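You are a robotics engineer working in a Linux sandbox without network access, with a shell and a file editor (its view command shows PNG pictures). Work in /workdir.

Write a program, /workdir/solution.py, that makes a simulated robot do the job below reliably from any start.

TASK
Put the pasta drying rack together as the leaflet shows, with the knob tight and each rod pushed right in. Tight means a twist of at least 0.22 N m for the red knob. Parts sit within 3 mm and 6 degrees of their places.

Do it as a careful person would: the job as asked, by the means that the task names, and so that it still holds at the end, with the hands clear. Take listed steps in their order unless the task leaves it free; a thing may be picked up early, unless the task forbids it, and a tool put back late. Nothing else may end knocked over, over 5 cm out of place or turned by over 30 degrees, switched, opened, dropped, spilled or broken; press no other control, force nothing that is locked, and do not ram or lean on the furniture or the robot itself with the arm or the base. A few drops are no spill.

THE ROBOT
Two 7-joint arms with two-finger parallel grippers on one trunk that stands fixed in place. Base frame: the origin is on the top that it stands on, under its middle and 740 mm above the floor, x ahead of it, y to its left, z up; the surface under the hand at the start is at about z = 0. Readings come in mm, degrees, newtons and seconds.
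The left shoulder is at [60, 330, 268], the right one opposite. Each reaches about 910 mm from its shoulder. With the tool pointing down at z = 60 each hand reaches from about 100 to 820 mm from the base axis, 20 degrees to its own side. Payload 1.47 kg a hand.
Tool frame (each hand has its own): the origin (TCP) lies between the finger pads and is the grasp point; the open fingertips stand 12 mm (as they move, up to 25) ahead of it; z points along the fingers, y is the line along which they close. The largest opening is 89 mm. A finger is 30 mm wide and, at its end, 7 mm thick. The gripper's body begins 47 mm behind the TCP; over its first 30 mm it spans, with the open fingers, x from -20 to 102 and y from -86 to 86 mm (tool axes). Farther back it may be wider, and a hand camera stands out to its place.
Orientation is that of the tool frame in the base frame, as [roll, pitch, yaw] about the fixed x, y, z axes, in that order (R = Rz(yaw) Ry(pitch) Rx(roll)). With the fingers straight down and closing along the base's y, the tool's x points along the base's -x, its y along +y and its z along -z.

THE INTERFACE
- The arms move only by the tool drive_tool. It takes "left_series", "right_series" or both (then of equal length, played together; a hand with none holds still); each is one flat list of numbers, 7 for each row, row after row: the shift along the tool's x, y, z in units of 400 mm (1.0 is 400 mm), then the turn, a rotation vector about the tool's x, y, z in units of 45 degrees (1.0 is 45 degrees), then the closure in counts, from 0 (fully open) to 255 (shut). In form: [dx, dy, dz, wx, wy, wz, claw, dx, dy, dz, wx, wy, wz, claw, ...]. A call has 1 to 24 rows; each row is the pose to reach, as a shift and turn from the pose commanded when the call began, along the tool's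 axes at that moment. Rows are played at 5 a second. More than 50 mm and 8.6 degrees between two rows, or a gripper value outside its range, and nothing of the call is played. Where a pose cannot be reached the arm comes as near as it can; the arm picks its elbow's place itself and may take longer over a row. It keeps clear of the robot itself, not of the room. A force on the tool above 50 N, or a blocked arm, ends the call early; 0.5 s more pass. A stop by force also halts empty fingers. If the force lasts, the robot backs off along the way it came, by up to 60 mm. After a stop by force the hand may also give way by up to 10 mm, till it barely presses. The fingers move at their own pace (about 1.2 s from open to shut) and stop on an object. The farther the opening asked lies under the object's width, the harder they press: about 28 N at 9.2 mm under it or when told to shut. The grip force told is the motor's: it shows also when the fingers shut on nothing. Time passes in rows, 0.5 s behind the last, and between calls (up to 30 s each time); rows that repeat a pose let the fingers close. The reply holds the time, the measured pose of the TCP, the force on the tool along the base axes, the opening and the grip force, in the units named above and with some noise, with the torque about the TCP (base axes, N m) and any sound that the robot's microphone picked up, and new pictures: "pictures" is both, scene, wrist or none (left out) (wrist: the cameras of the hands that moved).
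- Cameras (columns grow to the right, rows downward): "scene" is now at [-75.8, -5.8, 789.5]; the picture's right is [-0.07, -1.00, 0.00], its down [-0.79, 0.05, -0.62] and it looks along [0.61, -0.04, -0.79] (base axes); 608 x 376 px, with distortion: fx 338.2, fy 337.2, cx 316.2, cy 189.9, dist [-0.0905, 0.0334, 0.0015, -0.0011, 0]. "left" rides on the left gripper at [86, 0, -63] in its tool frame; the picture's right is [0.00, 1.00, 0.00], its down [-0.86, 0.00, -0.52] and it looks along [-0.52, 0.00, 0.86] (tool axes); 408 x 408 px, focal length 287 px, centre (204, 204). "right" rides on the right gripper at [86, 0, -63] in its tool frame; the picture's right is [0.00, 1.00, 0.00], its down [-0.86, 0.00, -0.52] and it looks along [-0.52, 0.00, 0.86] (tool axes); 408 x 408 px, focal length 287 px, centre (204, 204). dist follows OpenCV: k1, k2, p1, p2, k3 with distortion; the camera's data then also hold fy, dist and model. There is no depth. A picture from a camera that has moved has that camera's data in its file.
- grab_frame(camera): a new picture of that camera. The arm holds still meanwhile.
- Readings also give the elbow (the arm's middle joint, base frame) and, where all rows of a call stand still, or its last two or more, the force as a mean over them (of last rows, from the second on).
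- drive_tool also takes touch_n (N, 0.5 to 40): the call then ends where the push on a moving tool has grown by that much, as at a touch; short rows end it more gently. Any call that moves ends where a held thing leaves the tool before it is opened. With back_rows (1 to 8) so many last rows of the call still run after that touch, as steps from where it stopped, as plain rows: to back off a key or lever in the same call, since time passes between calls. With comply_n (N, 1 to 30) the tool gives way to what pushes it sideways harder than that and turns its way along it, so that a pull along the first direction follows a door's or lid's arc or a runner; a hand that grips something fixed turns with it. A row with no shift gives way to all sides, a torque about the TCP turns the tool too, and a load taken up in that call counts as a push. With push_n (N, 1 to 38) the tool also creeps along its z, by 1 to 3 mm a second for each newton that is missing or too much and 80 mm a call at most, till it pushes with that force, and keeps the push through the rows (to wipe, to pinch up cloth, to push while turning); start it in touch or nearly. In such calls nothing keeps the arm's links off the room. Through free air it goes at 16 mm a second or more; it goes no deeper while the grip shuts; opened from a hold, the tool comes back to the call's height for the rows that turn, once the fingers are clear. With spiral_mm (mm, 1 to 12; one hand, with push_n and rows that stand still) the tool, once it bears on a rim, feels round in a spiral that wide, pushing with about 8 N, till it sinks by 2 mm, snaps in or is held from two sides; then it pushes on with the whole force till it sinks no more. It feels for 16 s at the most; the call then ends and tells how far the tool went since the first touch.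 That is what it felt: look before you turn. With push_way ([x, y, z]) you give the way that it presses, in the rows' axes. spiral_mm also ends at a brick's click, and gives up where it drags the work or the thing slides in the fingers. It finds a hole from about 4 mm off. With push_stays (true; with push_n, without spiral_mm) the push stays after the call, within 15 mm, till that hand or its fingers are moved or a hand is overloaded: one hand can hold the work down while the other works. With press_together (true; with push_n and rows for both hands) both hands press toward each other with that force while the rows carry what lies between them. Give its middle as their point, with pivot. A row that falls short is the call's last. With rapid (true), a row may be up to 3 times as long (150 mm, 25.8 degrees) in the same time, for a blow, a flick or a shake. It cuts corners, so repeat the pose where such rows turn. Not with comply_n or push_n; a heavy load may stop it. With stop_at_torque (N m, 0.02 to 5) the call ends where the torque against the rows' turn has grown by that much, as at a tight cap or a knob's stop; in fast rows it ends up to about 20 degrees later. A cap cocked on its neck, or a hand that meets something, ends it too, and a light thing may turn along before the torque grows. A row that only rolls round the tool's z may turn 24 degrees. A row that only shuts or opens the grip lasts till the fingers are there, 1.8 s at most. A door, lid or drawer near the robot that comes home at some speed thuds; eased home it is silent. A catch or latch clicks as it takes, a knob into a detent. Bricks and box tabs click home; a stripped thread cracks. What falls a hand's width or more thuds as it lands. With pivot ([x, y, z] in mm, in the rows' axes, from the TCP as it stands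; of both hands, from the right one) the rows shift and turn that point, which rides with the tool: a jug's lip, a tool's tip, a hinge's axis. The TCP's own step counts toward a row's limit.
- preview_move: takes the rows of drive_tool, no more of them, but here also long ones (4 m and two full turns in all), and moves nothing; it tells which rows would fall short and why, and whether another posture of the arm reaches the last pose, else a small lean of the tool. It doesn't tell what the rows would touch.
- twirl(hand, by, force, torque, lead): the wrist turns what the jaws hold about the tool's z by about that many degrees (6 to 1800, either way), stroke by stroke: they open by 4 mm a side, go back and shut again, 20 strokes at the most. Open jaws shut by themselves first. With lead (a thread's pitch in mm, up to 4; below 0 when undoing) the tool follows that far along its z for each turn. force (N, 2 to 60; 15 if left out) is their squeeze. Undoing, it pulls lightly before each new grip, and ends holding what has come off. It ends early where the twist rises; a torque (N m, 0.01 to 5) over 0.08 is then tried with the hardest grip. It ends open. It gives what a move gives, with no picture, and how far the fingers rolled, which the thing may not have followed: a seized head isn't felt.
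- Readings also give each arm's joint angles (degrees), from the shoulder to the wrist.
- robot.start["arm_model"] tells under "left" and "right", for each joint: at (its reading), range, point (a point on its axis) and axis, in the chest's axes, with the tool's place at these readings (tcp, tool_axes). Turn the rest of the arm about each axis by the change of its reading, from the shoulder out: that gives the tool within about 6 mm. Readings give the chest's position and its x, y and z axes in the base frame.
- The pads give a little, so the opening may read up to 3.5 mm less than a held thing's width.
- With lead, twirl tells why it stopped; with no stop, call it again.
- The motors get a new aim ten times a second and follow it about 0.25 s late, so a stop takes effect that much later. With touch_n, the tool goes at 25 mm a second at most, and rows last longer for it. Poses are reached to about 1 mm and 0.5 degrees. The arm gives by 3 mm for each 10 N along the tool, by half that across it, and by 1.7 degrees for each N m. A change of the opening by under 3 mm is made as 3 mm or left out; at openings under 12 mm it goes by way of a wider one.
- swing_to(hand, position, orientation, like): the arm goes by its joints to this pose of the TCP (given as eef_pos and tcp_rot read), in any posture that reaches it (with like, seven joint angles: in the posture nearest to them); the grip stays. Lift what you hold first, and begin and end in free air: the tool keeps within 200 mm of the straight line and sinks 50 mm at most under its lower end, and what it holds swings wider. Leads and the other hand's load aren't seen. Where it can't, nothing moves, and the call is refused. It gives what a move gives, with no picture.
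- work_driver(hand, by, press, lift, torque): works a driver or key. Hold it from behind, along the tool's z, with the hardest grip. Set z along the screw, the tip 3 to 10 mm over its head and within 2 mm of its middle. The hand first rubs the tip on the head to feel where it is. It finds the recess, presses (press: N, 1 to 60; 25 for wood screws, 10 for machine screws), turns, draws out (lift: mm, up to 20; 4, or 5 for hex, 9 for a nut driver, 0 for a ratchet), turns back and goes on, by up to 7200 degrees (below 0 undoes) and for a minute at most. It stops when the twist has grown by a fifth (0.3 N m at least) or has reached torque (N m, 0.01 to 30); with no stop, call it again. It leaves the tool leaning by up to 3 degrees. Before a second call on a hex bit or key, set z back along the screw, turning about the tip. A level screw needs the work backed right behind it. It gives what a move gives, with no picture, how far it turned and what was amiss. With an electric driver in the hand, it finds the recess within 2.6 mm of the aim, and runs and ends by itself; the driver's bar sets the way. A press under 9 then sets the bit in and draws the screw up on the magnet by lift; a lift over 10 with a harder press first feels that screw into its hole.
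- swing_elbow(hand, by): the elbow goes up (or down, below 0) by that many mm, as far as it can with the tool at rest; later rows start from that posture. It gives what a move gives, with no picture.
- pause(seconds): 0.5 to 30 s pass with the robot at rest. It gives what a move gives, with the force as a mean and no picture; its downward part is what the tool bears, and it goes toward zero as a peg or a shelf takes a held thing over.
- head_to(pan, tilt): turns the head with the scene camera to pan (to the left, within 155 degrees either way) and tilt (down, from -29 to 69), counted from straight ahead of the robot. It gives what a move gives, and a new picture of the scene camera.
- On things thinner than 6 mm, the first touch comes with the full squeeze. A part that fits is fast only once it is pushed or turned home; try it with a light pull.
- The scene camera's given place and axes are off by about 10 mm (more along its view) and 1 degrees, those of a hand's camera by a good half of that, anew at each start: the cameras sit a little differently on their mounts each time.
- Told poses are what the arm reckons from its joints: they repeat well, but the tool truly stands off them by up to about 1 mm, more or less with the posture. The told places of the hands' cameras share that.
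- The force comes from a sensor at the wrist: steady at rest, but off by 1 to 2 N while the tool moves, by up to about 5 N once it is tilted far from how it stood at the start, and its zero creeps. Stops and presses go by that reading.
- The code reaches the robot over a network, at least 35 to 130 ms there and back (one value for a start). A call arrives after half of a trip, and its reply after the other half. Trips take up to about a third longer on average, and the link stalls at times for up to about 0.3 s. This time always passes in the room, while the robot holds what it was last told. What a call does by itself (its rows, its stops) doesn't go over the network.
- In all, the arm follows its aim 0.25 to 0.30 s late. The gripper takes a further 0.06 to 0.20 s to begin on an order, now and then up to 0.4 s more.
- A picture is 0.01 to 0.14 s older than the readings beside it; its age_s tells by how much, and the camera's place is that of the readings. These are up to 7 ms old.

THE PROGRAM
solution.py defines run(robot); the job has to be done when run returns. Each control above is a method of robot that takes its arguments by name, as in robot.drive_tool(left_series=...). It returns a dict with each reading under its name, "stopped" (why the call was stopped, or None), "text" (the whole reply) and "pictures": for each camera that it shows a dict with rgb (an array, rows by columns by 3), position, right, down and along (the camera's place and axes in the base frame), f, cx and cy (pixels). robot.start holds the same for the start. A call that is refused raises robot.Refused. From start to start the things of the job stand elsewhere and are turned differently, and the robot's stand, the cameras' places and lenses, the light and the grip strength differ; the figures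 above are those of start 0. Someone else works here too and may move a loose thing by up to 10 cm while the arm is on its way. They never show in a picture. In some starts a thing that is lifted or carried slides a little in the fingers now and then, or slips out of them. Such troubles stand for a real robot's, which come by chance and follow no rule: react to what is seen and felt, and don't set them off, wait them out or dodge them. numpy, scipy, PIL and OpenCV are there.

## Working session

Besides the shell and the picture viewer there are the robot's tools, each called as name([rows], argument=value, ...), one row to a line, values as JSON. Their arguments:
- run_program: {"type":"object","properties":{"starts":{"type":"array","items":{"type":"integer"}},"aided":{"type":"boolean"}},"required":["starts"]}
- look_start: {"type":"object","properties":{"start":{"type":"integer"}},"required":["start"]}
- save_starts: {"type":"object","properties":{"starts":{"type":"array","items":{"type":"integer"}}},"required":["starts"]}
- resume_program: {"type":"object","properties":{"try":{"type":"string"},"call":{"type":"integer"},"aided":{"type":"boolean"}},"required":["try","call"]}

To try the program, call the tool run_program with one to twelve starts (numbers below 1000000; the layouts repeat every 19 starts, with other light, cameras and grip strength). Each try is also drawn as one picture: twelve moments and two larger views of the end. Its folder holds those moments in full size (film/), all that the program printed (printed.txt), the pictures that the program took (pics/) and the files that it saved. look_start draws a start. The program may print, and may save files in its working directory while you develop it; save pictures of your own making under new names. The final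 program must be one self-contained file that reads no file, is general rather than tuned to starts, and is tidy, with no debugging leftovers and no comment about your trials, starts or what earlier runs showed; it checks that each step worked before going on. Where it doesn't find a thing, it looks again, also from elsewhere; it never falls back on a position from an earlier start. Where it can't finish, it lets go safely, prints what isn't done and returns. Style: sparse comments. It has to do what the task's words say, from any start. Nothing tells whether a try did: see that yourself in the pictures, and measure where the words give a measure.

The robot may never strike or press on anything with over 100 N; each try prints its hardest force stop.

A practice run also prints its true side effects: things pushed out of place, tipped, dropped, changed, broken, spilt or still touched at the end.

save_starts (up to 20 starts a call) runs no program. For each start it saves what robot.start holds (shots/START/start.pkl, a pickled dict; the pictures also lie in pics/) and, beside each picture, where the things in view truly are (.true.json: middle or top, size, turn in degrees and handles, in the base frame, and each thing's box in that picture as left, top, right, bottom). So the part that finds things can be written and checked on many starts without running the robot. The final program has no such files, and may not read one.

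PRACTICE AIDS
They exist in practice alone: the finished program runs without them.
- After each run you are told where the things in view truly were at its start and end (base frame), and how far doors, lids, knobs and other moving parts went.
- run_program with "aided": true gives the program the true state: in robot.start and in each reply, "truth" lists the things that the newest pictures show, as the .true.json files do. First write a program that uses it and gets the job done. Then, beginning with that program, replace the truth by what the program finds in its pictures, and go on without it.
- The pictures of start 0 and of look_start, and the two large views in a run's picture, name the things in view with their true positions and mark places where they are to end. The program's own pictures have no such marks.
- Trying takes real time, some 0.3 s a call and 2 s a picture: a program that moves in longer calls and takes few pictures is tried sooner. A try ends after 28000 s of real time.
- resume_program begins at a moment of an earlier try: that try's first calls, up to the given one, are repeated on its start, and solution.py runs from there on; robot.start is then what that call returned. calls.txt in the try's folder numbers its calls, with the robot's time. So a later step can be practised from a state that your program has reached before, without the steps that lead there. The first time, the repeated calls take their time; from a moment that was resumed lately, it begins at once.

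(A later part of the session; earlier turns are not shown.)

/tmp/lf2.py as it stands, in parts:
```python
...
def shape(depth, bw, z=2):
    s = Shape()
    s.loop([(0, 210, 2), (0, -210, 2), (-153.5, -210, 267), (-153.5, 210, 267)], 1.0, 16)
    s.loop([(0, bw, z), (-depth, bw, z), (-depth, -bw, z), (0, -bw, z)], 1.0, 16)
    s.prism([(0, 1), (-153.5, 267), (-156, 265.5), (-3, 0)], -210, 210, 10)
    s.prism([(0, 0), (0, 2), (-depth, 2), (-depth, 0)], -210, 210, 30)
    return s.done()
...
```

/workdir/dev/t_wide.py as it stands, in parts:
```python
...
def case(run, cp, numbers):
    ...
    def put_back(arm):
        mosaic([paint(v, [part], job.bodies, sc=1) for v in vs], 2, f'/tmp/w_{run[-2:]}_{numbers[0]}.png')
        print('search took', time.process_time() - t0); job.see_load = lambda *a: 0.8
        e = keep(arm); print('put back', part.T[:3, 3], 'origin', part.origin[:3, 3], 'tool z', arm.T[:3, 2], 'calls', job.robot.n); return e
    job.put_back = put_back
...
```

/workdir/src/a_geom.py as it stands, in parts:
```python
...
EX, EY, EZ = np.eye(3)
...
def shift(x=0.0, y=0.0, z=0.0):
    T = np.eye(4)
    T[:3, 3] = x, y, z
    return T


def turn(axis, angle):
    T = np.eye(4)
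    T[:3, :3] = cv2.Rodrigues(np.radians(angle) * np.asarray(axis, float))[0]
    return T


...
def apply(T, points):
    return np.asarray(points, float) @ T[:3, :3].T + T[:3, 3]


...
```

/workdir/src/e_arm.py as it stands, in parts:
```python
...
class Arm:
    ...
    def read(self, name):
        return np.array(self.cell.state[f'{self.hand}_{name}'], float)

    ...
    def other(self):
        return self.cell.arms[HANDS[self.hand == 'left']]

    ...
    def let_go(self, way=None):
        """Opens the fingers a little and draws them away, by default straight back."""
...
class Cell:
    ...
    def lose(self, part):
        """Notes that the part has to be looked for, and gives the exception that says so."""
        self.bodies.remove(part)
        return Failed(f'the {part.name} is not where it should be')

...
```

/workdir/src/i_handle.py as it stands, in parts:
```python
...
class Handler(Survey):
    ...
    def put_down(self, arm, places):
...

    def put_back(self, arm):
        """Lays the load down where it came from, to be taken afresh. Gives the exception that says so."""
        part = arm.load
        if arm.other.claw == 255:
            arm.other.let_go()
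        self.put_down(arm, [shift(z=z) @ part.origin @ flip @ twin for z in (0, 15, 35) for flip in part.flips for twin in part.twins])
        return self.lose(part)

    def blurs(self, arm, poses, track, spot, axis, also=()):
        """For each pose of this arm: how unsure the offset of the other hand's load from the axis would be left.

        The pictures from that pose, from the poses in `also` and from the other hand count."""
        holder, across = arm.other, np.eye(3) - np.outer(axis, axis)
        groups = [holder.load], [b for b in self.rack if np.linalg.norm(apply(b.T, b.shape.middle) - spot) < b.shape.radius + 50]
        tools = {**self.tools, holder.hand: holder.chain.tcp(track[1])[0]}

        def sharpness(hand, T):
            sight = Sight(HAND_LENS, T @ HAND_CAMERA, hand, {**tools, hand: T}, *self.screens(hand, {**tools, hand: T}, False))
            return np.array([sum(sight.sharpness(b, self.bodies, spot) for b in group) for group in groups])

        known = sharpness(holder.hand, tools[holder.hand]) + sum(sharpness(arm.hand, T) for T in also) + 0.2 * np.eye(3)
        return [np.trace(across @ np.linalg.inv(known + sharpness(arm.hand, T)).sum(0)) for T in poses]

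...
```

```bash
cd /workdir; cat src/f_parts.py src/g_grasp.py src/h_survey.py
```

```text
# ---------------------------------------------------------------- finding the parts

class Part(Body):
    """A part of the rack. Its rests are the ways it may lie: (pose on the floor, period of yaw, doubt in its lean).

    It looks the same when turned by one of its twins, or turned over by one of its flips.
    Its aim is the base and seat that it is meant for, and how far out of that seat it can stick."""

    def __init__(self, name, shape, colour, rests, twins, grasps, flips=()):
        super().__init__(name, shape)
        self.colour, self.rests, self.twins, self.grasps = colour, rests, twins, grasps
        self.flips = [np.eye(4), *flips]
        self.slender = name == 'post' or name.startswith('rod')
        self.play = self.origin = self.held_width = self.aim = None


def resting(shape, R=np.eye(4), period=360, lean_doubt=1.0, lift=0.0):
    skin = apply(R, shape.skin)
    return shift(*-apply(R, shape.middle)[:2], lift - skin[:, 2].min()) @ R, period, lean_doubt


def spins(n):
    return [turn(EZ, 360 * k / n) for k in range(n)]


def make_parts():
    side, parts = turn(EY, 90), []
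    for name in ('notched foot', 'arched foot'):
        s = foot_shape(name == 'notched foot')
        rests = [resting(s, period=180, lean_doubt=lean_doubt, lift=lift) for lean_doubt, lift in ((1, 0), (4, 4), (8, 16))]
        parts.append(Part(name, s, 'pale', rests, spins(2), foot_grasps()))
    s = post_shape()
    rests = [resting(s, side, lift=9), resting(s, side, lean_doubt=3), resting(s, side, lean_doubt=8, lift=14)]
    parts.append(Part('post', s, 'pale', rests, spins(4), post_grasps()))
    for name, first_bore in FIRST_BORE.items():
        s = hub_shape(first_bore)
        rests = [resting(s, period=90, lean_doubt=10), resting(s, side, lean_doubt=8), resting(s, turn(EY, 180), 90, 10)]
        parts.append(Part(name, s, name[:4], rests, spins(4), hub_grasps()))
    s = collar_shape()
    rests = [resting(s, period=90, lean_doubt=3), resting(s, turn(EY, 30), lean_doubt=10),
             resting(s, turn(EY, 30) @ turn(EZ, 45), lean_doubt=10), resting(s, side, 180, 20)]
    parts.append(Part('collar', s, 'red', rests, spins(4), collar_grasps(), [shift(z=COLLAR_H) @ turn(EX, 180)]))
    s = washer_shape()
    rests = [resting(s, period=1, lift=8), resting(s, period=1, lean_doubt=8)]
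    parts.append(Part('washer', s, 'pale', rests, spins(12), washer_grasps()))
    s = knob_shape()
    rests = [resting(s, period=1, lean_doubt=2), resting(s, turn(EY, 70), lean_doubt=12), resting(s, turn(EY, 180), 1, 15)]
    parts.append(Part('knob', s, 'red', rests, spins(12), knob_grasps()))
    s = rod_shape()
    rests = [resting(s, side, 180, lean_doubt, lift) for lean_doubt, lift in ((1, 12), (3, 0), (7, 8), (8, 22))]
    parts += [Part(f'rod {k + 1}', s, 'pale', rests, spins(12), rod_grasps(), [turn(EX, 180)]) for k in range(8)]
    return parts


def colour_of(views, body, scenery):
    tints = [tint for tint in (view.tint(body, scenery) for view in views) if tint is not None]
    if not tints:
        return None
    red, yellow, light = np.median(tints, 0)
    return 'red' if red - yellow > 0.2 else 'dark' if light < -0.34 and red - yellow > -0.1 else 'pale'


def best_views(views, body, scenery, n):
    """The views that show most of the body, and largest."""
    middle = apply(body.T, body.shape.middle)
    worth = [view.edges(body, scenery)[2].sum() / np.linalg.norm(view.camera[:3, 3] - middle) for view in views]
    return [views[k] for k in np.argsort(worth)[::-1][:n] if worth[k] > 0.3 * max(worth)]


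def overlaps(body, others):
    points = apply(body.T, body.shape.middle + 0.6 * (body.shape.skin[::7] - body.shape.middle))
    for other in others:
        if other is not body and not other.hand:
            local = apply(inv(other.T), points)
            inside = sum((local @ faces[:, :3].T - faces[:, 3]).max(1) < 0 for faces in other.shape.solids)
            if (inside > 0).mean() > 0.3:
                return True
    return False


def runs_on(views, part, scenery):
    """Whether the edges go on past a slender part's ends, as those of a tray or the leaflet do."""
    if not part.slender:
        return False
    T, shown = part.T, []
    for k in (-1, 1, 0):
        part.T = T @ shift(z=k * part.shape.radius)
        share, visible = support(views, part, scenery)
        shown.append(np.array([share, share * visible]))
    return any((beyond > 0.72 * shown[2]).all() for beyond in shown[:2])


def search(part, views, ground, scenery, slack=(0.7, 0.12), keep=8, sure=0.74, least=0.6):
    """Looks for the part all over the ground. Sets its pose and returns the support, or 0 if it isn't there."""
    old, best, others = part.T, (least, None), [b for b in scenery if b is not part]
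    for rest, period, lean_doubt in part.rests:
        for _, part.T in ground.scan(part.shape, rest, period, keep):
            near = best_views(views, part, others, 3)
            if overlaps(part, others) or colour_of(near, part, others) != part.colour:
                continue
            slide = 2 + lean_doubt / 4
            doubt = (slide, slide, slide, lean_doubt, lean_doubt, 3 + lean_doubt)
            score = locate(near, part, doubt, others, [slack] * len(near), int(200 * lean_doubt))
            if score > best[0] and not overlaps(part, others) and not runs_on(near, part, others):
                best = score, part.T
            if best[0] > sure:
                break
        if best[0] > sure:
            break
    part.T = old if best[1] is None else best[1]
    return 0 if best[1] is None else best[0]
# ---------------------------------------------------------------- grasps

# A part's grasps come in kinds, by opening and width; later kinds serve where the earlier ones don't.
Grasp = namedtuple('Grasp', 'T width opening cost grazing', defaults=[False])


def grip(point, yaw, pitch, beyond, width, opening, cost=0.0):
    """A grasp with the fingertips beyond a point of the part. The camera's side heads along yaw and is raised by pitch."""
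    T = shift(*point) @ turn(EZ, yaw) @ turn(EY, -pitch) @ turn(EX, 180) @ shift(z=beyond - finger_tip(width))
    return Grasp(T, width, opening, cost)


def pinch(point, yaw, pitch, below, width, opening, cost=0.0):
    """A grip from above that ends `below` the point. Pitched, it reaches there with the fingers' lower corners."""
    cos, sin = np.cos(np.radians(pitch)), abs(np.sin(np.radians(pitch)))
    tips = apply(turn(EZ, yaw), (np.sign(pitch) * cos * (15 - 2.5 / max(sin, 1 / 6)), 0, 15 * sin - below))
    return grip(point + tips, yaw, pitch, 0, width, opening, cost + abs(pitch) / 12)


def grazing(point, yaw, pitch, below, width, opening, cost=0.0):
    """A pinch for a thin part that has fallen: the fingers go on down till they touch what it lies on."""
    return pinch(point, yaw, pitch, below, width, opening, cost + 6)._replace(grazing=True)


def sideways(point, pitches, width, opening):
    """Grasps for a round part that has tipped over."""
    return [grip(point, yaw, k * pitch, 8, width, opening, 4 + pitch / 12) for yaw in range(0, 360, 30) for pitch in pitches for k in (1, -1)]


def foot_grasps():
    """Beside the notch, with the camera over the hole."""
    return [pinch((44 * k, 0, 12), 90 + 90 * k, pitch, 8, 44, 62) for k in (1, -1) for pitch in (0, 15, -15, 30, -30)]


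def post_grasps():
    """Across two flats of the shaft, slanted so that the post can be stood up."""
    grasps = []
    for height, beyond, opening, toll in ((32, 11, 36, 0), (32, 4, 30, 2), (60, 4, 30, 3)):
        for slant, cost in ((45, 0), (55, 0.3), (65, 1), (80, 3), (100, 5), (120, 6)):
            grasps += [grip((0, 0, POST_SHOULDER + height), yaw, k * slant, beyond, 15.2, opening, cost + toll + (k < 0))
                       for yaw in range(0, 360, 90) for k in (1, -1)]
    return grasps


def hub_grasps():
    grasps = [pinch((0, 0, 32), yaw, pitch, 5, 34, 56, pitch != 0) for yaw in range(0, 360, 15) for pitch in (0, 25, -25, 40, -40, 48, -48)]
    grasps += [pinch((0, 0, 13), yaw, pitch, 9, 72, OPEN, 4) for yaw in range(0, 360, 30) for pitch in (0, 25, -25, 45, -45)]
    return grasps + sideways((0, 0, 13), (70, 115), 72, OPEN)


def collar_grasps():
    grasps = [pinch((0, 0, 8), yaw, pitch, 5, 34, 56) for yaw in range(0, 360, 15) for pitch in (0, 15, -15, 30, -30, 45)]
    return grasps + sideways((0, 0, 16), (70,), 34, 56)


def washer_grasps():
    grasps = [pinch((0, 0, 0), yaw, pitch, 3, 34, 52) for yaw in range(0, 360, 20) for pitch in (0, 15, -15, 30, -30, 42, -42)]
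    return grasps + [grazing((0, 0, 1), yaw, pitch, -1, 34, 44) for yaw in range(0, 360, 30) for pitch in (0, 20, -20, 40)]


def knob_grasps():
    grasps = [pinch((0, 0, 20), yaw, pitch, 9, 34, 56, 2 * (pitch != 0)) for yaw in range(0, 360, 30) for pitch in (0, 25, -25, 45, -45)]
    return grasps + sideways((0, 0, 21), (70, 115), 34, 56)


def rod_grasps():
    """For a rod that lies with its x down: on the half that stays outside, short of the rail, or wherever there is room."""
    grasps = [pinch((16 - pitch / 3, 0, 0), 0, pitch, 9, 10, 26) for pitch in (0, -20, 20)]
    grasps += [grazing((x, 0, 0), yaw, pitch, 2.5, 10, 22, abs(x - 16) / 15)
               for x in (0, 16, 35, 58) for yaw in (0, 180) for pitch in (0, 20, -20, 40, -40, 60)]
    grasps += [g._replace(T=turn(EX, roll) @ g.T, opening=18) for g in grasps[3:] for roll in (0, 25, -25, 50, -50)]
    return [g._replace(T=turn(EY, -90) @ g.T) for g in grasps]


# The other hand's holds on the rack, in the post's frame: on the pale hub's rim, or over knob, washer and boss.
SIDE_HOLDS = [grip((0, 0, POST_SHOULDER + 13), yaw, pitch, 14, 72, OPEN, cost)
              for yaw in range(0, 360, 20) for pitch, cost in ((85, 0), (70, 0.3), (-85, 0), (-70, 0.3))]
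TOP_HOLDS = [grip((0, 0, 258), yaw, pitch, beyond, 34, 56, abs(pitch) / 60)
             for yaw in range(0, 360, 30) for pitch, beyond in ((0, 15), (25, 9.5), (-25, 9.5), (-45, 6))]
# Round the outer end of a rod in its bore.
FORKS = [g._replace(T=turn(EY, -90) @ g.T) for g in (pinch((56, 0, 0), yaw, pitch, 9, 11, 32) for yaw in (0, 180) for pitch in (0, 20, -20, 40))]
# ---------------------------------------------------------------- the survey

def around(azimuth):
    return [azimuth + d for d in (0, 20, -20, 45, -45)]


class Survey(Cell):
    """Finds the things on the table and calibrates the hands' cameras on them."""

    def __init__(self, robot):
        super().__init__(robot)
        self.parts = {part.name: part for part in make_parts()}
        self.rods = [part for part in self.parts.values() if part.name.startswith('rod')]
        self.leaflet, self.trays = Body('leaflet', leaflet_shape()), []

    @property
    def area(self):
        """Corners of the table's stretch in front of the leaflet."""
        return apply(self.leaflet.T, [(x, y, 0) for x in (-30, 490) for y in (-640, 640)])

    @property
    def ahead(self):
        return heading(self.leaflet.T[:3, 0])

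    @property
    def enough(self):
        """The share of a part's edges that has to show; less after a mishap, in case the light is poor."""
        return max(0.52 - 0.02 * self.dither, 0.42)

    def add(self, body):
        if body not in self.bodies:
            self.bodies.append(body)

    def look_at(self, arm, target, distance, azimuths, tilts):
        """A picture of the target from the first azimuth and tilt, or as near to them as the arm gets."""
        ways = [(a, t) for a in azimuths for t in tilts]
        costs = [abs(wrap(a - azimuths[0])) / 40 + abs(t - tilts[0]) / 15 for a, t in ways]
        options = arm.postures([[gaze(target, distance, a, t)] for a, t in ways], costs, arm.room(other=[]), 20)
        try:
            arm.make_room(options)
            arm.follow(options)
        except Failed:
            return []
        return [self.look(arm.hand)]

    def find_leaflet(self):
        for pan, tilt in ((0, 57), (0, 66), (-25, 57), (25, 57)):
            view = self.view(self.call('head_to', pan=pan, tilt=tilt)['pictures']['scene'])
            found = []
            for _, self.leaflet.T in Ground([view], [(-100, -500), (800, 500)], 8).scan(self.leaflet.shape, np.eye(4), 360, 4):
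                found.append((locate([view], self.leaflet, (12, 12, 1, 0.1, 0.1, 2), [], [(8, 1)], 600), self.leaflet.T))
            score, self.leaflet.T = max(found, key=lambda f: f[0])
            note('leaflet', round(score, 2), self.leaflet.T[:3, 3])  #DEV
            if score > 0.6:
                return self.add(self.leaflet)
        raise Failed('the leaflet was not found')

    def measure_leaflet(self):
        """The upper arms pass close over the leaflet's stand, so a hand's camera tells where exactly it is."""
        middle, rough = apply(self.leaflet.T, (-77, 0, 134)), self.leaflet.T
        views = self.look_at(self.arms['left'], middle, 400, around(self.ahead + 180), (35, 20, 50))
        score = locate(views, self.leaflet, (12, 12, 0.5, 0.1, 0.1, 1.2), [], tries=3000)
        note(f'leaflet close {score:.2f}', gap(self.leaflet.T, rough))  #DEV
        if score < 0.5:
            self.leaflet.T = rough

    def overview(self, arm, across, from_behind):
        target = apply(self.leaflet.T, (260 if from_behind else 210, across, 0))
        tilts = (8, 20, -5, -20) if from_behind else (15, 30, 45)
        return self.look_at(arm, target, 400, around(self.ahead + 180 * from_behind), tilts)

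    def calibrate(self, views):
        """Takes pictures of the notched foot from several sides and corrects the cameras' mounts by them."""
        foot, close = self.parts['notched foot'], []
        for view in views[::-1]:
            if search(foot, [view], Ground([view], self.area, 3, [self.leaflet]), [self.leaflet], (6, 0.5), 3):
                break
        else:
            return None
        self.add(foot)
        for arm in self.arms.values():
            for distance, azimuth, tilts in ((300, 0, (30, 45)), (220, 90, (45, 30, 55)), (270, 180, (30, 15, 45, 0))):
                close += self.look_at(arm, foot.T[:3, 3], distance, around(self.ahead - arm.chain.side * azimuth), tilts)
        rough, starts = foot.T, []
        for view in close:
            foot.T = rough
            locate([view], foot, (7, 7, 5, 0.5, 0.5, 1), self.bodies, tries=2000)
            starts.append(rough @ inv(foot.T) @ view.camera)
        foot.T, mounts = rough, dict(self.mounts)
        flat = {foot: upright(*rough[:2, 3], 0, heading(rough[:3, 0]))}
        fit(close, {foot: (8, 8, 0.7, 0.1, 0.1, 3)}, self.bodies, [(0.4, 0.08)] * len(close), (3, 2, 2, 2), flat, mounts, starts)
        good = [view.hand for view in close if support([view], foot, self.bodies).share > 0.45]
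        note('calibration', [round(support([view], foot, self.bodies).share, 2) for view in close])  #DEV
        if len(good) < len(close) or min(good.count(hand) for hand in HANDS) < 2:
            return None
        self.mounts = mounts
        for view in views:
            view.camera = view.tools[view.hand] @ mounts[view.hand]
        return close

    def find_trays(self, views):
        found = []
        for _, T in Ground(views, self.area, 6, [self.leaflet]).scan(tray_shape(), np.eye(4), 180, 5):
            tray = Body('tray', tray_shape(), T)
            found.append((locate(views, tray, (5, 5, 0.5, 0.1, 0.1, 1.5), [self.leaflet], tries=400), tray))
        self.trays = [tray for score, tray in sorted(found, key=lambda f: -f[0])[:2] if score > 0.65]
        self.bodies += self.trays

    def find_row(self, views):
        """Finds the rods' rails, then a rod in each of their slots."""
        row = Body('row', row_shape())
        row.T = Ground(views, self.area, 4, [self.leaflet]).scan(row.shape, np.eye(4), 180, 1)[0][1]
        if locate(views, row, (4, 4, 0.5, 0.1, 0.1, 1), [], tries=400) < 0.4:
            return
        slots = []
        for y in np.r_[ROD_ROW[0] - 38, ROD_ROW, ROD_ROW[-1] + 38]:
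            rod = Body('rod', self.rods[0].shape, row.T @ shift(0, y, 27) @ turn(EY, 90))
            near = best_views(views, rod, self.bodies, 3)
            slots.append((locate(near, rod, (3, 3, 0.5, 0.3, 0.3, 0.7), self.bodies, tries=300), rod.T))
        first = int(np.argmax([sum(score for score, _ in slots[k:k + 8]) for k in range(3)]))
        note('slots', [round(score, 2) for score, _ in slots])  #DEV
        self.add(Body('rails', props_shape((-42, 42), 4.5, 145, 29), row.T @ shift(y=38 * (first - 1))))
        for rod, (score, T) in zip(self.rods, slots[first:]):
            if score > 0.45:
                rod.T = T
                self.add(rod)

    def find_parts(self, views):
        grounds = {cell: Ground(views, self.area, cell, [self.leaflet], self.trays) for cell in (2, 3)}
        for part in self.parts.values():
            if part not in self.bodies and part not in self.rods:
                score = search(part, views, grounds[3 if part.shape.radius > 100 else 2], self.bodies)
                note(part.name, round(score, 2))  #DEV
                if score:
                    self.add(part)

    def add_props(self):
        """The cradle and the pedestal stay behind on the tray when their parts are taken."""
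        post, washer = self.parts['post'], self.parts['washer']
        if post in self.bodies and post.T[2, 3] > 31:
            self.add(Body('cradle', props_shape((50, 133), 6, 21, 38), upright(*post.T[:2, 3], 0, heading(post.T[:3, 2]))))
        if washer in self.bodies and washer.T[2, 3] > 15:
            self.add(Body('pedestal', props_shape((0,), 6, 6, 18), upright(*washer.T[:2, 3], 0)))

    def survey(self):
        self.bodies = []
        self.find_leaflet()
        views = [view for across in (300, 0) for arm in self.arms.values() for view in self.overview(arm, arm.chain.side * across, False)]
        for _ in range(3):
            close = self.calibrate(views)
            if close:
                break
            views += [view for arm in self.arms.values() for view in self.overview(arm, 0, False)]
        else:
            raise Failed('the cameras could not be calibrated on the notched foot')
        views += close + [view for arm in self.arms.values() for view in self.overview(arm, arm.chain.side * 300, True)]
        self.find_trays(views)
        self.find_row(views)
        self.find_parts(views)
        doubts = {body: (2, 2, 1.5, 1, 1, 1.5) for body in self.bodies if body in self.parts.values() and body not in self.rods}
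        doubts.update({tray: (2, 2, 0.5, 0.05, 0.05, 0.5) for tray in self.trays})
        fit(views, doubts, self.bodies, [(0.4, 0.08)] * len(views), (2, 2), mounts=self.mounts)
        self.add_props()
        self.measure_leaflet()

    def eye_for(self, spot):
        return min(self.arms.values(), key=lambda a: np.linalg.norm(a.chain.shoulder - spot) + 500 * (a.load is not None))

    def look_closely(self, part, views):
        """Adds two views from across the part's length, which tell its height and tilt. Returns whether it is there."""
        middle, across, others = apply(part.T, part.shape.middle), heading(part.T[:3, 2]) + 90, [b for b in self.bodies if b is not part]
        for azimuth in (across, across + 180):
            views += self.look_at(self.eye_for(middle), middle, 260, around(azimuth), (35, 20, 50))
        near = best_views(views, part, others, 4)
        rough = part.T  #DEV
        score = locate(near, part, (4, 4, 5, 5, 5, 5), others, [(0.7, 0.12)] * len(near))
        note(f' closely {score:.2f}', gap(part.T, rough))  #DEV
        if part.slender:
            part.T = part.T @ turn(EZ, heading(-part.T[2, :3]))
        return score > self.enough + 0.08 and not runs_on(near, part, others)

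    def find_again(self, part):
        """Looks for a part round its last known place, then all over the table."""
        spots = [] if part.T is None else [apply(part.T, part.shape.middle) * [1, 1, 0]]
        spots += [apply(self.leaflet.T, (x, y, 0)) for x in (310, 110) for y in (-150, 150, -420, 420)]
        loose, views = [body for body in self.bodies if body.seat is None], []
        for spot in spots:
            arm = self.eye_for(spot)
            outward = heading(spot - arm.chain.shoulder)
            views += self.look_at(arm, spot, 330, around(outward), (20, 35, 50))
            views += self.look_at(arm, spot, 330, around(outward + 180), (15, 0, -15, -30))
            score = search(part, views, Ground(views, [spot - 260, spot + 260], 2, loose, self.trays), self.bodies)
            note(f'find {part.name} at', spot, f'{score:.2f}', *([part.T[:3, 3], part.T[:3, 2]] if score else []))  #DEV
            if score and self.look_closely(part, views):
                return self.add(part)
        raise Failed(f'the {part.name} was not found')
```

```bash
cd /workdir; python3 - <<'EOF'
p='src/i_handle.py'; s=open(p).read()
old=s[s.index("    def put_back(self, arm):"):s.index("    def blurs(")]
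new='''    def put_back(self, arm):
        """Lays the load down where it came from, aslant if need be, to be taken afresh. Gives the exception that says so."""
        part = arm.load
        if arm.other.claw == 255:
            arm.other.let_go()
        lying = [part.origin @ flip @ turn(EY, tilt) for tilt in (0, 20, -20, 40, -40) for flip in part.flips]
        bottoms = [apply(T, part.shape.skin)[:, 2].min() for T in lying]
        lying = [shift(z=bottoms[0] - bottom + lift) @ T for T, bottom in zip(lying, bottoms) for lift in (0, 15, 35)]
        self.put_down(arm, [T @ twin for T in lying for twin in part.twins])
        return self.lose(part)

'''
s=s.replace(old,new); open(p,'w').write(s)
EOF
cd dev; sed -i "s/'tool z', arm.T\[:3, 2\]/'rod z', part.T[:3, 2], 'tool z', arm.T[:3, 2], 'cpu', time.process_time() - t0/" t_wide.py; OMP_NUM_THREADS=1 python3 t_wide.py 2>&1 | cut -c1-260
```

```text
 width 9.6 in hand 0.24 0.25 [0. 0. 0. 0. 0. 0.]
 wide [0.81 0.81 0.72 0.67 0.66 0.65] [-24.13   0.62  55.16  -0.36  63.99  -0.31]
search took 13.906331743
 put down [-0.04 -0.01  1.19  0.    0.    0.  ]
put back [517.03 416.96  52.96] origin [517.07 416.96  27.94] rod z [0.02 0.94 0.34] tool z [-0.02 -0.7  -0.72] cpu 31.710767730000004 calls 7
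Failed the rod 4 is not where it should be
 width 9.6 in hand 0.37 0.31 [0. 0. 0. 0. 0. 0.]
 wide [0.68 0.67 0.66 0.66 0.63 0.63] [-27.5    1.83  56.44  -0.85  60.06  -1.22]
search took 14.840609142000005
 put down [-0.01  0.    1.2   0.    0.    0.  ]
put back [427.   314.1   52.94] origin [427.   314.1   27.53] rod z [-0.11  0.93  0.34] tool z [ 0.29 -0.66 -0.69] cpu 23.680788509000003 calls 6
Failed the rod 7 is not where it should be
 width 9.6 in hand 0.43 0.39 [-1.15  0.    0.6  -0.03 -0.12  0.05]
 wide [0.7  0.65 0.64 0.63 0.61 0.56] [   4.07    0.45   -6.79   -3.09 -111.99    1.85]
search took 11.540712997000007
 put down [-0.04 -0.03  1.18  0.    0.   -0.  ]
put back [426.96 314.07  52.93] origin [427.   314.1   27.53] rod z [ 0.11 -0.93 -0.34] tool z [ 0.3  -0.95 -0.11] cpu 20.423936422999994 calls 9
Failed the rod 7 is not where it should be
```

```bash
cd /workdir; for s in 66 67 69 71 72 73 74 75 89; do echo == $s; grep "final proud\|straighten\|fork" runs/047_start$s/notes.txt | cut -c1-200; done
```

```text
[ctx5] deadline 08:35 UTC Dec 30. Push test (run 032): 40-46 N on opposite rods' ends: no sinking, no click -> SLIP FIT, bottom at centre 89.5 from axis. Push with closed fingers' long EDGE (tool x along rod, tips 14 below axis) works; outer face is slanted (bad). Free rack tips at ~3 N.
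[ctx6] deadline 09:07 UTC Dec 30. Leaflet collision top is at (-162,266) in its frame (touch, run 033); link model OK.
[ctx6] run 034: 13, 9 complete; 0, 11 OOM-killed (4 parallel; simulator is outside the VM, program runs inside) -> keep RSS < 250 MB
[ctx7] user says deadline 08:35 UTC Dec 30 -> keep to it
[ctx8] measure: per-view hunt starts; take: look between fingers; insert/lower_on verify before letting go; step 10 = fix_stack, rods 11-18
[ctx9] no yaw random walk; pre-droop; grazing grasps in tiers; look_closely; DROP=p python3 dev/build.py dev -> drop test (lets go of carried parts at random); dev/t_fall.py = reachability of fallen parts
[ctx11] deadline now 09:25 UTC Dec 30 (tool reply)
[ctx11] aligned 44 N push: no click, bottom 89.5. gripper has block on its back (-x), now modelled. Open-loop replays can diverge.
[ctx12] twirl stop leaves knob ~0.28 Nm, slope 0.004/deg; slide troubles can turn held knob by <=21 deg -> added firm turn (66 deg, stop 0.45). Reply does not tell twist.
== 66
[676 v207]  final proud [0.93 0.95 1.01 0.89 0.76 1.1  1.14 0.63] askew [-0.98 -0.93 -0.85  0.45 -1.07  0.26 -0.13 -0.84]
[679 v208]  straighten rod 1 left 0 [ 0.01 -0.77  0.7 ]
[684 v208]   fork None 11.5 [ 0.2  0.2 -0.2]
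[689 v209]  straighten rod 2 right 4 [ 0.26 -0.21  0.72]
[693 v209]   fork None 10.8 [-0.8  0.2  0.8]
[699 v210]  straighten rod 3 left 0 [-0.09 -0.75  1.05]
[706 v210]   fork None 11.5 [ 0.   0.1 -0.4]
[711 v211]  straighten rod 5 left 0 [ 0.19 -1.05  0.63]
[715 v211]   fork None 11.5 [ 0.1  0.3 -0.2]
[720 v212]  straighten rod 8 left 0 [ 0.05 -0.6   0.75]
[727 v212]   fork None 11.5 [0.1 0.4 0.2]
[738 v216]  final proud [1.02 0.98 1.08 0.78 0.82 1.18 1.13 0.64] askew [-0.6  -0.41 -0.81  0.42 -0.58  0.25 -0.4  -0.79]
== 67
[662 v211]  final proud [3.19 1.57 1.63 2.32 0.76 0.97 1.07 0.8 ] askew [-0.59 -0.19  2.43 -2.34  1.58  0.71  1.97 -1.62]
[684 v215]  final proud [0.98 0.94 1.49 2.41 0.69 1.01 1.11 0.79] askew [-0.19 -0.26  2.54 -2.32  1.57  0.65  2.01 -1.91]
[705 v219]  final proud [0.93 0.76 0.9  0.6  0.66 0.88 0.82 0.74] askew [-0.31 -0.46  2.27 -1.66  1.55  0.71  2.01 -2.  ]
[708 v220]  straighten rod 3 left 4 [0.21 1.59 2.63]
[713 v220]   fork None 10.9 [ 1.  -0.3 -0.2]
[718 v221]  straighten rod 4 right 0 [ 0.43 -1.73  0.71]
[723 v221]   fork None 11.2 [0.2 0.1 0.3]
[729 v222]  straighten rod 5 left 0 [0.1  1.36 0.83]
[732 v222]   fork None 10.9 [ 1.2 -0.5  0. ]
[737 v223]  straighten rod 6 right 0 [0.3  0.54 0.94]
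[743 v223]   fork None 11.2 [0.3 0.2 0.1]
[748 v224]  straighten rod 7 left 4 [-0.08  1.83  0.77]
[752 v224]   fork None 10.9 [ 1.2 -0.3  0.1]
[759 v225]  straighten rod 8 left 0 [-0.09 -2.29  1.  ]
[764 v225]   fork None 10.9 [ 1.1 -0.3 -0.1]
[777 v229]  final proud [1.03 0.98 0.98 0.58 0.78 0.93 1.07 0.83] askew [-0.3  -0.3   2.64 -0.51  0.53  0.63  0.56 -0.47]
== 69
[724 v227]  final proud [1.8  0.67 1.34 1.03 0.88 1.33 1.   1.02] askew [ 1.32 -0.96 -0.81 -0.22 -1.7  -0.92 -0.92  1.1 ]
[727 v228]  straighten rod 1 left 0 [-0.07  1.43  1.47]
[733 v228]   fork None 11.1 [ 1.1  0.6 -0.1]
[738 v229]  straighten rod 2 right 4 [ 0.02 -0.71  0.7 ]
[741 v229]   fork None 10.8 [ 0.7  0.3 -0.7]
[747 v230]  straighten rod 3 left 0 [-0.08 -0.64  1.12]
[753 v230]   fork None 11.1 [ 1.1  0.8 -0.7]
[760 v231]  straighten rod 5 left 4 [-0.03 -1.67  0.86]
[764 v231]   fork None 11.1 [ 0.8  0.7 -0.5]
[770 v232]  straighten rod 6 left 0 [-0.11 -0.68  1.1 ]
[776 v232]   fork None 11.1 [ 0.9  0.6 -0.3]
[781 v233]  straighten rod 7 right 4 [-0.12 -0.86  0.84]
[787 v233]   fork None 10.8 [ 0.5  0.5 -0.8]
[792 v234]  straighten rod 8 left 0 [0.13 1.01 0.79]
[799 v234]   fork None 11.1 [ 0.9  1.1 -0.2]
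[812 v238]  final proud [1.36 0.66 1.27 1.01 0.88 1.28 1.07 0.87] askew [ 0.84 -0.7  -0.55 -0.28 -0.92 -0.99 -0.56  0.51]
== 71
[653 v207]  final proud [0.93 0.96 0.81 0.98 0.83 1.07 0.75 0.69] askew [ 0.93  0.42 -0.79 -1.08 -0.82  0.85 -0.85 -0.31]
[656 v208]  straighten rod 1 left 4 [-0.06  1.03  0.53]
[660 v208]   fork None 11.5 [ 0.7 -0.5  0.4]
[667 v209]  straighten rod 3 right 4 [-0.23 -0.78  0.25]
[671 v209]   fork None 10.8 [ 0.3 -0.2 -0.3]
[676 v210]  straighten rod 4 left 0 [-0.64 -0.66  0.95]
[683 v210]   fork None 11.5 [0.8 0.  0.4]
[688 v211]  straighten rod 5 left 0 [-0.05 -0.71  0.6 ]
[690 v211]   fork None 11.5 [ 0.8 -0.4  0.3]
[695 v212]  straighten rod 6 right 4 [-0.29  0.72  0.12]
[698 v212]   fork None 10.8 [ 0.3 -0.4 -0.1]
[703 v213]  straighten rod 7 right 0 [-0.26 -0.8   0.83]
[706 v213]   fork None 10.8 [ 0.3 -0.2 -0.3]
[718 v217]  final proud [0.99 0.96 0.82 0.98 0.65 0.97 0.61 0.68] askew [ 0.27  0.3  -0.67 -1.25 -0.58  0.81 -0.14 -0.47]
== 72
[682 v207]  final proud [0.99 0.97 1.14 1.08 0.8  1.07 1.01 0.89] askew [-0.63 -0.7  -0.85 -0.8  -1.83  2.12 -0.46 -0.11]
[685 v208]  straighten rod 2 right 0 [ 0.15 -0.41  0.89]
[691 v208]   fork None 10.8 [ 0.4 -0.3  0.4]
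[696 v209]  straighten rod 3 left 4 [-0.08 -0.68  0.85]
[703 v209]   fork None 11.2 [ 1.4 -0.4  0. ]
[709 v210]  straighten rod 4 right 0 [ 0.54 -0.1   1.04]
[716 v210]   fork None 10.8 [ 0.3 -1.   0.5]
[722 v211]  straighten rod 5 left 0 [ 0.13 -1.75  0.92]
[729 v211]   fork None 11.2 [ 1.7  0.  -0.1]
[734 v212]  straighten rod 6 right 0 [0.08 1.99 0.82]
[741 v212]   fork None 10.8 [ 0.8 -0.6  0.6]
[752 v216]  final proud [1.01 1.02 1.02 1.38 0.9  1.04 1.01 0.88] askew [-0.69 -0.63 -0.64 -0.83 -0.88  0.12 -0.67 -0.63]
== 73
[689 v217]  final proud [3.08 0.93 3.67 0.96 1.27 1.62 2.22 1.11] askew [ 2.12 -3.09  2.09  2.05  2.02  2.22  1.75 -3.25]
[709 v221]  final proud [1.11 0.37 3.63 1.04 1.28 1.53 2.14 1.02] askew [ 1.6  -2.25  2.16  2.04  2.05  2.29  1.88 -3.14]
[730 v225]  final proud [0.99 0.51 1.1  0.67 1.19 1.7  2.28 1.03] askew [ 1.62 -2.18  1.14  1.47  2.23  2.36  2.01 -3.01]
[751 v229]  final proud [1.18 0.76 1.02 0.83 1.27 1.64 0.94 0.99] askew [ 1.79 -2.06  1.15  1.48  2.13  2.22  1.5  -2.52]
[754 v230]  straighten rod 1 left 0 [0.56 1.33 0.97]
[761 v230]   fork None 10.9 [ 0.  -0.7 -0.6]
[766 v231]  straighten rod 2 right 0 [ 0.36 -2.42  0.72]
[768 v231]   fork None 11.2 [ 0.1 -0.3 -0.5]
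[774 v232]  straighten rod 3 right 4 [ 1.36 -0.78  1.38]
[777 v232]   fork None 11.2 [ 0.2 -0.2 -0.3]
[783 v233]  straighten rod 4 left 0 [0.06 1.65 0.47]
[785 v233]   fork None 10.9 [-0.1 -0.4 -1.3]
[790 v234]  straighten rod 5 left 0 [ 0.1  -1.   -2.17]
[797 v234]   fork None 10.9 [-0.6 -0.4 -1.1]
[803 v235]  straighten rod 6 right 0 [-0.07 -2.59  1.2 ]
[807 v235]   fork None 11.2 [ 0.2  0.  -0.5]
[812 v236]  straighten rod 7 left 4 [1.39 1.22 3.36]
[819 v236]   fork None 10.9 [ 0.1 -0.6 -1.2]
[825 v237]  straighten rod 8 left 0 [ 0.02 -1.15  0.67]
[828 v237]   fork None 10.9 [ 0.1  0.2 -0.9]
[839 v241]  final proud [0.96 0.55 1.11 0.48 1.28 1.53 0.93 0.97] askew [ 1.33 -0.62  0.52  0.94  0.78  1.06 -1.91 -1.19]
== 74
[670 v207]  final proud [1.12 1.5  1.04 0.94 1.09 0.93 1.16 1.08] askew [ 1.8  -0.92  1.47  0.66 -1.47  2.33 -0.7  -1.  ]
[673 v208]  straighten rod 1 right 0 [0.21 1.44 1.67]
[675 v208]   fork None 10.8 [ 0.3 -0.6  1. ]
[680 v209]  straighten rod 2 left 4 [ 0.08 -1.29  1.37]
[683 v209]   fork None 11.6 [-0.2  0.6 -0.4]
[689 v210]  straighten rod 3 left 0 [0.06 1.39 0.8 ]
[692 v210]   fork None 11.6 [ 0.1  0.8 -0.1]
[697 v211]  straighten rod 5 left 0 [ 0.41 -1.42  0.95]
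[704 v211]   fork None 11.6 [ 0.1  0.8 -0.4]
[710 v212]  straighten rod 6 right 0 [-0.09  2.18  0.93]
[715 v212]   fork None 10.8 [ 0.4 -0.4  0.5]
[720 v213]  straighten rod 7 left 4 [-0.12 -0.81  0.92]
[722 v213]   fork None 11.6 [0.5 0.5 0. ]
[729 v214]  straighten rod 8 left 0 [ 0.12 -0.92  1.07]
[736 v214]   fork None 11.6 [ 0.1  0.9 -0.2]
[748 v218]  final proud [1.14 1.4  0.76 0.86 0.99 1.02 1.03 1.05] askew [ 0.86 -0.53  0.58  0.46 -1.08  0.75 -0.55 -0.71]
== 75
[657 v207]  final proud [1.89 0.95 1.14 1.27 0.87 1.07 1.18 1.04] askew [ 2.47  1.84 -1.68  0.09 -1.1  -0.85 -0.14  1.46]
[660 v208]  straighten rod 1 left 0 [0.33 2.23 1.33]
[664 v208]   fork None 11.1 [-0.6  1.3  1.1]
[669 v209]  straighten rod 2 right 4 [-0.54  1.93  0.6 ]
[676 v209]   fork None 10.8 [ 0.9  0.5 -0.6]
[682 v210]  straighten rod 3 left 0 [ 0.07 -1.71  1.13]
[684 v210]   fork None 11.1 [-0.7  1.1  0.9]
[689 v211]  straighten rod 5 left 0 [ 0.2  -0.97  0.82]
[696 v211]   fork None 11.1 [-0.9  1.1  0.7]
[702 v212]  straighten rod 6 right 0 [ 0.59 -1.02  0.97]
[707 v212]   fork None 10.8 [ 1.   0.  -0.5]
[712 v213]  straighten rod 8 left 0 [0.33 1.35 0.69]
[718 v213]   fork None 11.1 [-0.9  0.8  1.1]
[729 v217]  final proud [1.9  0.99 1.15 1.12 0.9  1.13 1.19 0.96] askew [ 1.09  0.99 -0.46  0.21 -0.72 -0.12 -0.19  0.07]
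== 89
[692 v215]  final proud [0.82 0.84 1.2  0.48 0.96 0.83 0.73 0.7 ] askew [-0.29 -0.43 -1.47  0.07 -0.61 -0.18 -0.57 -0.97]
[696 v216]  straighten rod 2 right 0 [ 0.76 -0.23  1.06]
[699 v216]   fork None 10.8 [ 0.3 -0.2  0.2]
[704 v217]  straighten rod 6 left 0 [-0.47 -1.28  1.06]
[711 v217]   fork None 11.2 [-0.3 -0.5  0. ]
[724 v221]  final proud [0.7  0.95 1.18 0.57 0.9  0.85 0.78 0.93] askew [-0.24 -0.55  0.5  -0.02 -0.59 -0.14 -0.51 -0.19]
```

```bash
cd /workdir; ls runs/047_start67 | head -40; ls runs | tail -15; grep -n "def true_rods" -A22 dev/rec.py
```

```text
calls.txt
cp_00.pkl
cp_01.pkl
cp_02.pkl
cp_03.pkl
cp_04.pkl
cp_05.pkl
cp_06.pkl
cp_07.pkl
cp_08.pkl
cp_09.pkl
cp_10.pkl
cp_11.pkl
cp_12.pkl
cp_13.pkl
cp_14.pkl
cp_15.pkl
cp_16.pkl
cp_17.pkl
cp_18.pkl
cp_19.pkl
film
film.png
log.txt
notes.txt
pics
printed.txt
ref_01.pkl
solution.py
swings.pkl
v000.pkl
v001.pkl
v002.pkl
v003.pkl
v004.pkl
v005.pkl
v006.pkl
v007.pkl
v008.pkl
v009.pkl
043_start65
043_start70
044_start60
045_start60
046_start60
047_start66
047_start67
047_start68
047_start69
047_start71
047_start72
047_start73
047_start74
047_start75
047_start89
107:def true_rods(job, views):
108-    T = [t for v in views for t in getattr(v, 'truth', [])]; out = []
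109-    for rod in job.filled.values():
110-        h = [t for t in T if t['name'] == rod.base.name]; c = [t for t in T if t['name'] == 'drying rod' and np.linalg.norm(t['centre'] - rod.T[:3, 3]) < 15]
111-        if not (h and c): out.append([np.nan] * 3); continue
112-        v = np.subtract(c[-1]['centre'], h[-1]['centre']); a = np.radians(wrap(heading(v) - h[-1]['yaw'] - FIRST_BORE[rod.base.name], 90)); r = np.hypot(*v[:2])
113-        out.append([r * np.cos(a) - 89, r * np.sin(a), v[2] + 6])
114-    if T: note('  true proud', np.array(out)[:, 0], 'askew', np.array(out)[:, 1], 'z', np.array(out)[:, 2], 'yaw err', np.array([wrap(heading(job.parts[n].T[:3, 0]) - t['yaw'], 90) for n in FIRST_BORE for t in [t for t in T if t['name'] == n][-1:]]))
```

```bash
cd /workdir; tail -c 1800 runs/047_start67/log.txt; echo; grep -n "final proud\|straighten rod 3" -B3 runs/047_start67/notes.txt | cut -c1-250 | sed -n 1,60p | grep -v "^--" | tail -14; cat dev/show.py
```

```text
, 139.17746697813843]} v228
t: 1621.9
left_eef_pos: [400.4, 418.8, 398.2]
left_tcp_rot: [179.8, -0.1, 89.9]
left_contact_force: [1.2, -0.7, 0.1]
left_ft_torque: [0.13, 0.16, -0.01]
left_width: 24.9
left_finger_force: 0.0
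left_joint angles: [9.4, -24.3, -17.6, 111.2, -7.3, 91.9, 82.9]
left_elbow: [-11.0, 357.9, 556.0]
right_eef_pos: [456.8, -20.8, 383.5]
right_tcp_rot: [-179.8, 1.0, -101.7]
right_contact_force: [0.1, -0.1, 0.7]
right_ft_torque: [0.0, 0.01, 0.02]
right_width: 25.2
right_finger_force: 0.1
right_joint angles: [42.2, 5.5, -4.9, 85.0, 1.0, 88.6, 139.0]
right_elbow: [121.8, -279.1, 555.0]
chest position: [0.0, -0.0, 268.1]
chest axes: [[1.0, 0.0, 0.0], [0.0, 1.0, 0.0], [0.0, 0.0, 1.0]]
head pan, tilt: [0.1, 56.9]
777 grab_frame {'camera': 'right'} v228
taken
778 swing_to {'hand': 'right', 'position': [399.99999999999955, -420.0, 398.09999999999934], 'orientation': [-179.99999999999986, -1.2722218725854067e-14, -90.0], 'like': [-57.817305681734354, -27.883893238106175, 30.58501893920584, 110.79274135596562, 13.79240979411344, 93.590605595805, 60.64907289485481]} v229
t: 1638.7
left_eef_pos: [400.4, 418.7, 398.2]
left_tcp_rot: [179.8, -0.1, 89.9]
left_contact_force: [1.4, -0.4, 0.0]
left_ft_torque: [0.1, 0.2, -0.01]
left_width: 24.9
left_finger_force: 0.0
left_joint angles: [9.4, -24.3, -17.6, 111.2, -7.3, 91.9, 82.9]
left_elbow: [-12.0, 358.0, 555.9]
right_eef_pos: [399.9, -420.0, 398.5]
right_tcp_rot: [-179.9, 0.1, -90.2]
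right_contact_force: [0.2, 0.4, 0.3]
right_ft_torque: [-0.07, 0.03, 0.03]
right_width: 25.2
right_finger_force: 0.0
right_joint angles: [-55.5, -27.3, 29.1, 110.8, 13.0, 93.3, 61.7]
right_elbow: [27.9, -238.0, 548.9]
chest position: [0.0, -0.0, 268.1]
chest axes: [[1.0, 0.0, 0.0], [0.0, 1.0, 0.0], [0.0, 0.0, 1.0]]
head pan, tilt: [0.1, 56.9]

290-[678 v213]    0.75/0.75/979: notc 0.86 arch 0.76 post 0.83 pale 0.75 dark 0.72 coll 0.60 wash 0.75 knob 0.56 [ 0.39  0.41  0.06 -0.05 -0.05 -1.25]
291-[684 v215]    0.75/0.75/1611: notc 0.85 arch 0.75 post 0.81 pale 0.73 dark 0.75 coll 0.58 wash 0.72 knob 0.62 [-0.03 -0.08 -0.09  0.02  0.03  0.24]
292-[684 v215]    0.74/0.75/1613: notc 0.85 arch 0.75 post 0.80 pale 0.73 dark 0.75 coll 0.58 wash 0.69 knob 0.62 rod  0.81 rod  0.71 rod  0.78 rod  0.82 rod  0.86 rod  0.83 rod  0.79 rod  0.86 [-0.08  0.13  0.04 -0.01 -0.    0.92] [ 0.24 -0.11 -0.36
293:[684 v215]  final proud [0.98 0.94 1.49 2.41 0.69 1.01 1.11 0.79] askew [-0.19 -0.26  2.54 -2.32  1.57  0.65  2.01 -1.91]
295-[699 v217]    0.75/0.75/972: notc 0.84 arch 0.72 post 0.84 pale 0.75 dark 0.77 coll 0.62 wash 0.68 knob 0.58 [ 0.51 -0.24  0.28  0.02 -0.    0.77]
296-[705 v219]    0.74/0.74/1561: notc 0.84 arch 0.71 post 0.79 pale 0.73 dark 0.77 coll 0.63 wash 0.67 knob 0.63 [-0.06 -0.04 -0.01 -0.01  0.02  0.27]
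297-[705 v219]    0.75/0.75/1606: notc 0.85 arch 0.75 post 0.78 pale 0.72 dark 0.77 coll 0.61 wash 0.64 knob 0.62 rod  0.84 rod  0.72 rod  0.80 rod  0.82 rod  0.86 rod  0.85 rod  0.79 rod  0.84 [-0.04 -0.01  0.07 -0.    0.01 -1.26] [ 0.   -0.1  -0.09
298:[705 v219]  final proud [0.93 0.76 0.9  0.6  0.66 0.88 0.82 0.74] askew [-0.31 -0.46  2.27 -1.66  1.55  0.71  2.01 -2.  ]
299-[708 v220]    0.72/0.72/628: notc 0.82 arch 0.69 post 0.60 pale 0.56 dark 0.74 coll 0.00 wash 0.46 knob 0.66 rod  0.27 rod  0.27 rod  0.25 rod  0.33 rod  0.84 rod  0.84 rod  0.87 rod  0.82 [-0.16 -0.74 -0.25  0.01  0.04  1.09] [-4.08 -0.03 -0.26 
300:[708 v220]  straighten rod 3 left 4 [0.21 1.59 2.63]
317-[771 v227]    0.74/0.74/927: notc 0.82 arch 0.77 post 0.79 pale 0.74 dark 0.74 coll 0.57 wash 0.71 knob 0.60 [-0.21  0.16  0.08  0.05 -0.1   0.47]
318-[777 v229]    0.74/0.74/1512: notc 0.83 arch 0.75 post 0.74 pale 0.71 dark 0.76 coll 0.58 wash 0.68 knob 0.64 [-0.06 -0.04 -0.03 -0.01  0.02  0.21]
319-[777 v229]    0.75/0.75/1539: notc 0.85 arch 0.76 post 0.75 pale 0.72 dark 0.77 coll 0.58 wash 0.67 knob 0.63 rod  0.83 rod  0.75 rod  0.77 rod  0.81 rod  0.83 rod  0.83 rod  0.78 rod  0.84 [ 0.03 -0.09 -0.02  0.01  0.01 -1.53] [ 0.   -0.26 -0.24
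320:[777 v229]  final proud [1.03 0.98 0.98 0.58 0.78 0.93 1.07 0.83] askew [-0.3  -0.3   2.64 -0.51  0.53  0.63  0.56 -0.47]
"""show.py run cols n1 n2 ... : recorded views with the believed bodies painted on"""
from lib import *
d = sys.argv[1]; d = d if d.startswith('/') else glob.glob(f'/workdir/runs/{d}')[0]
cols = int(sys.argv[2]); ns = [int(a) for a in sys.argv[3:]]
cell, vs = load(d, ns)
parts = {p.name: p for p in make_parts()}
ims = []
for v in sorted(vs, key=lambda v: ns.index(v.number)):
    bs = []
    for name, T, hand in v.rec['bodies']:
        if name in parts:
            b = Body(name, parts[name].shape, T); b.hand = hand; bs.append(b)
    im = paint(v, bs if not os.environ.get('RAW') else [], bs, sc=float(os.environ.get('SC', 1.5)))
    cv2.putText(im, f'v{v.number} {v.hand}', (5, 18), 0, 0.6, (0, 0, 255), 2); ims.append(im)
    if os.environ.get('TR'):
        for t in v.rec['state'].get('truth', []):
            if os.environ['TR'] in t['name']: print(v.number, t['name'], t['centre'], t.get('turn'), {k: x for k, x in t.items() if k not in ('name', 'centre', 'turn', 'box', 'size')})
mosaic(ims, cols)
```

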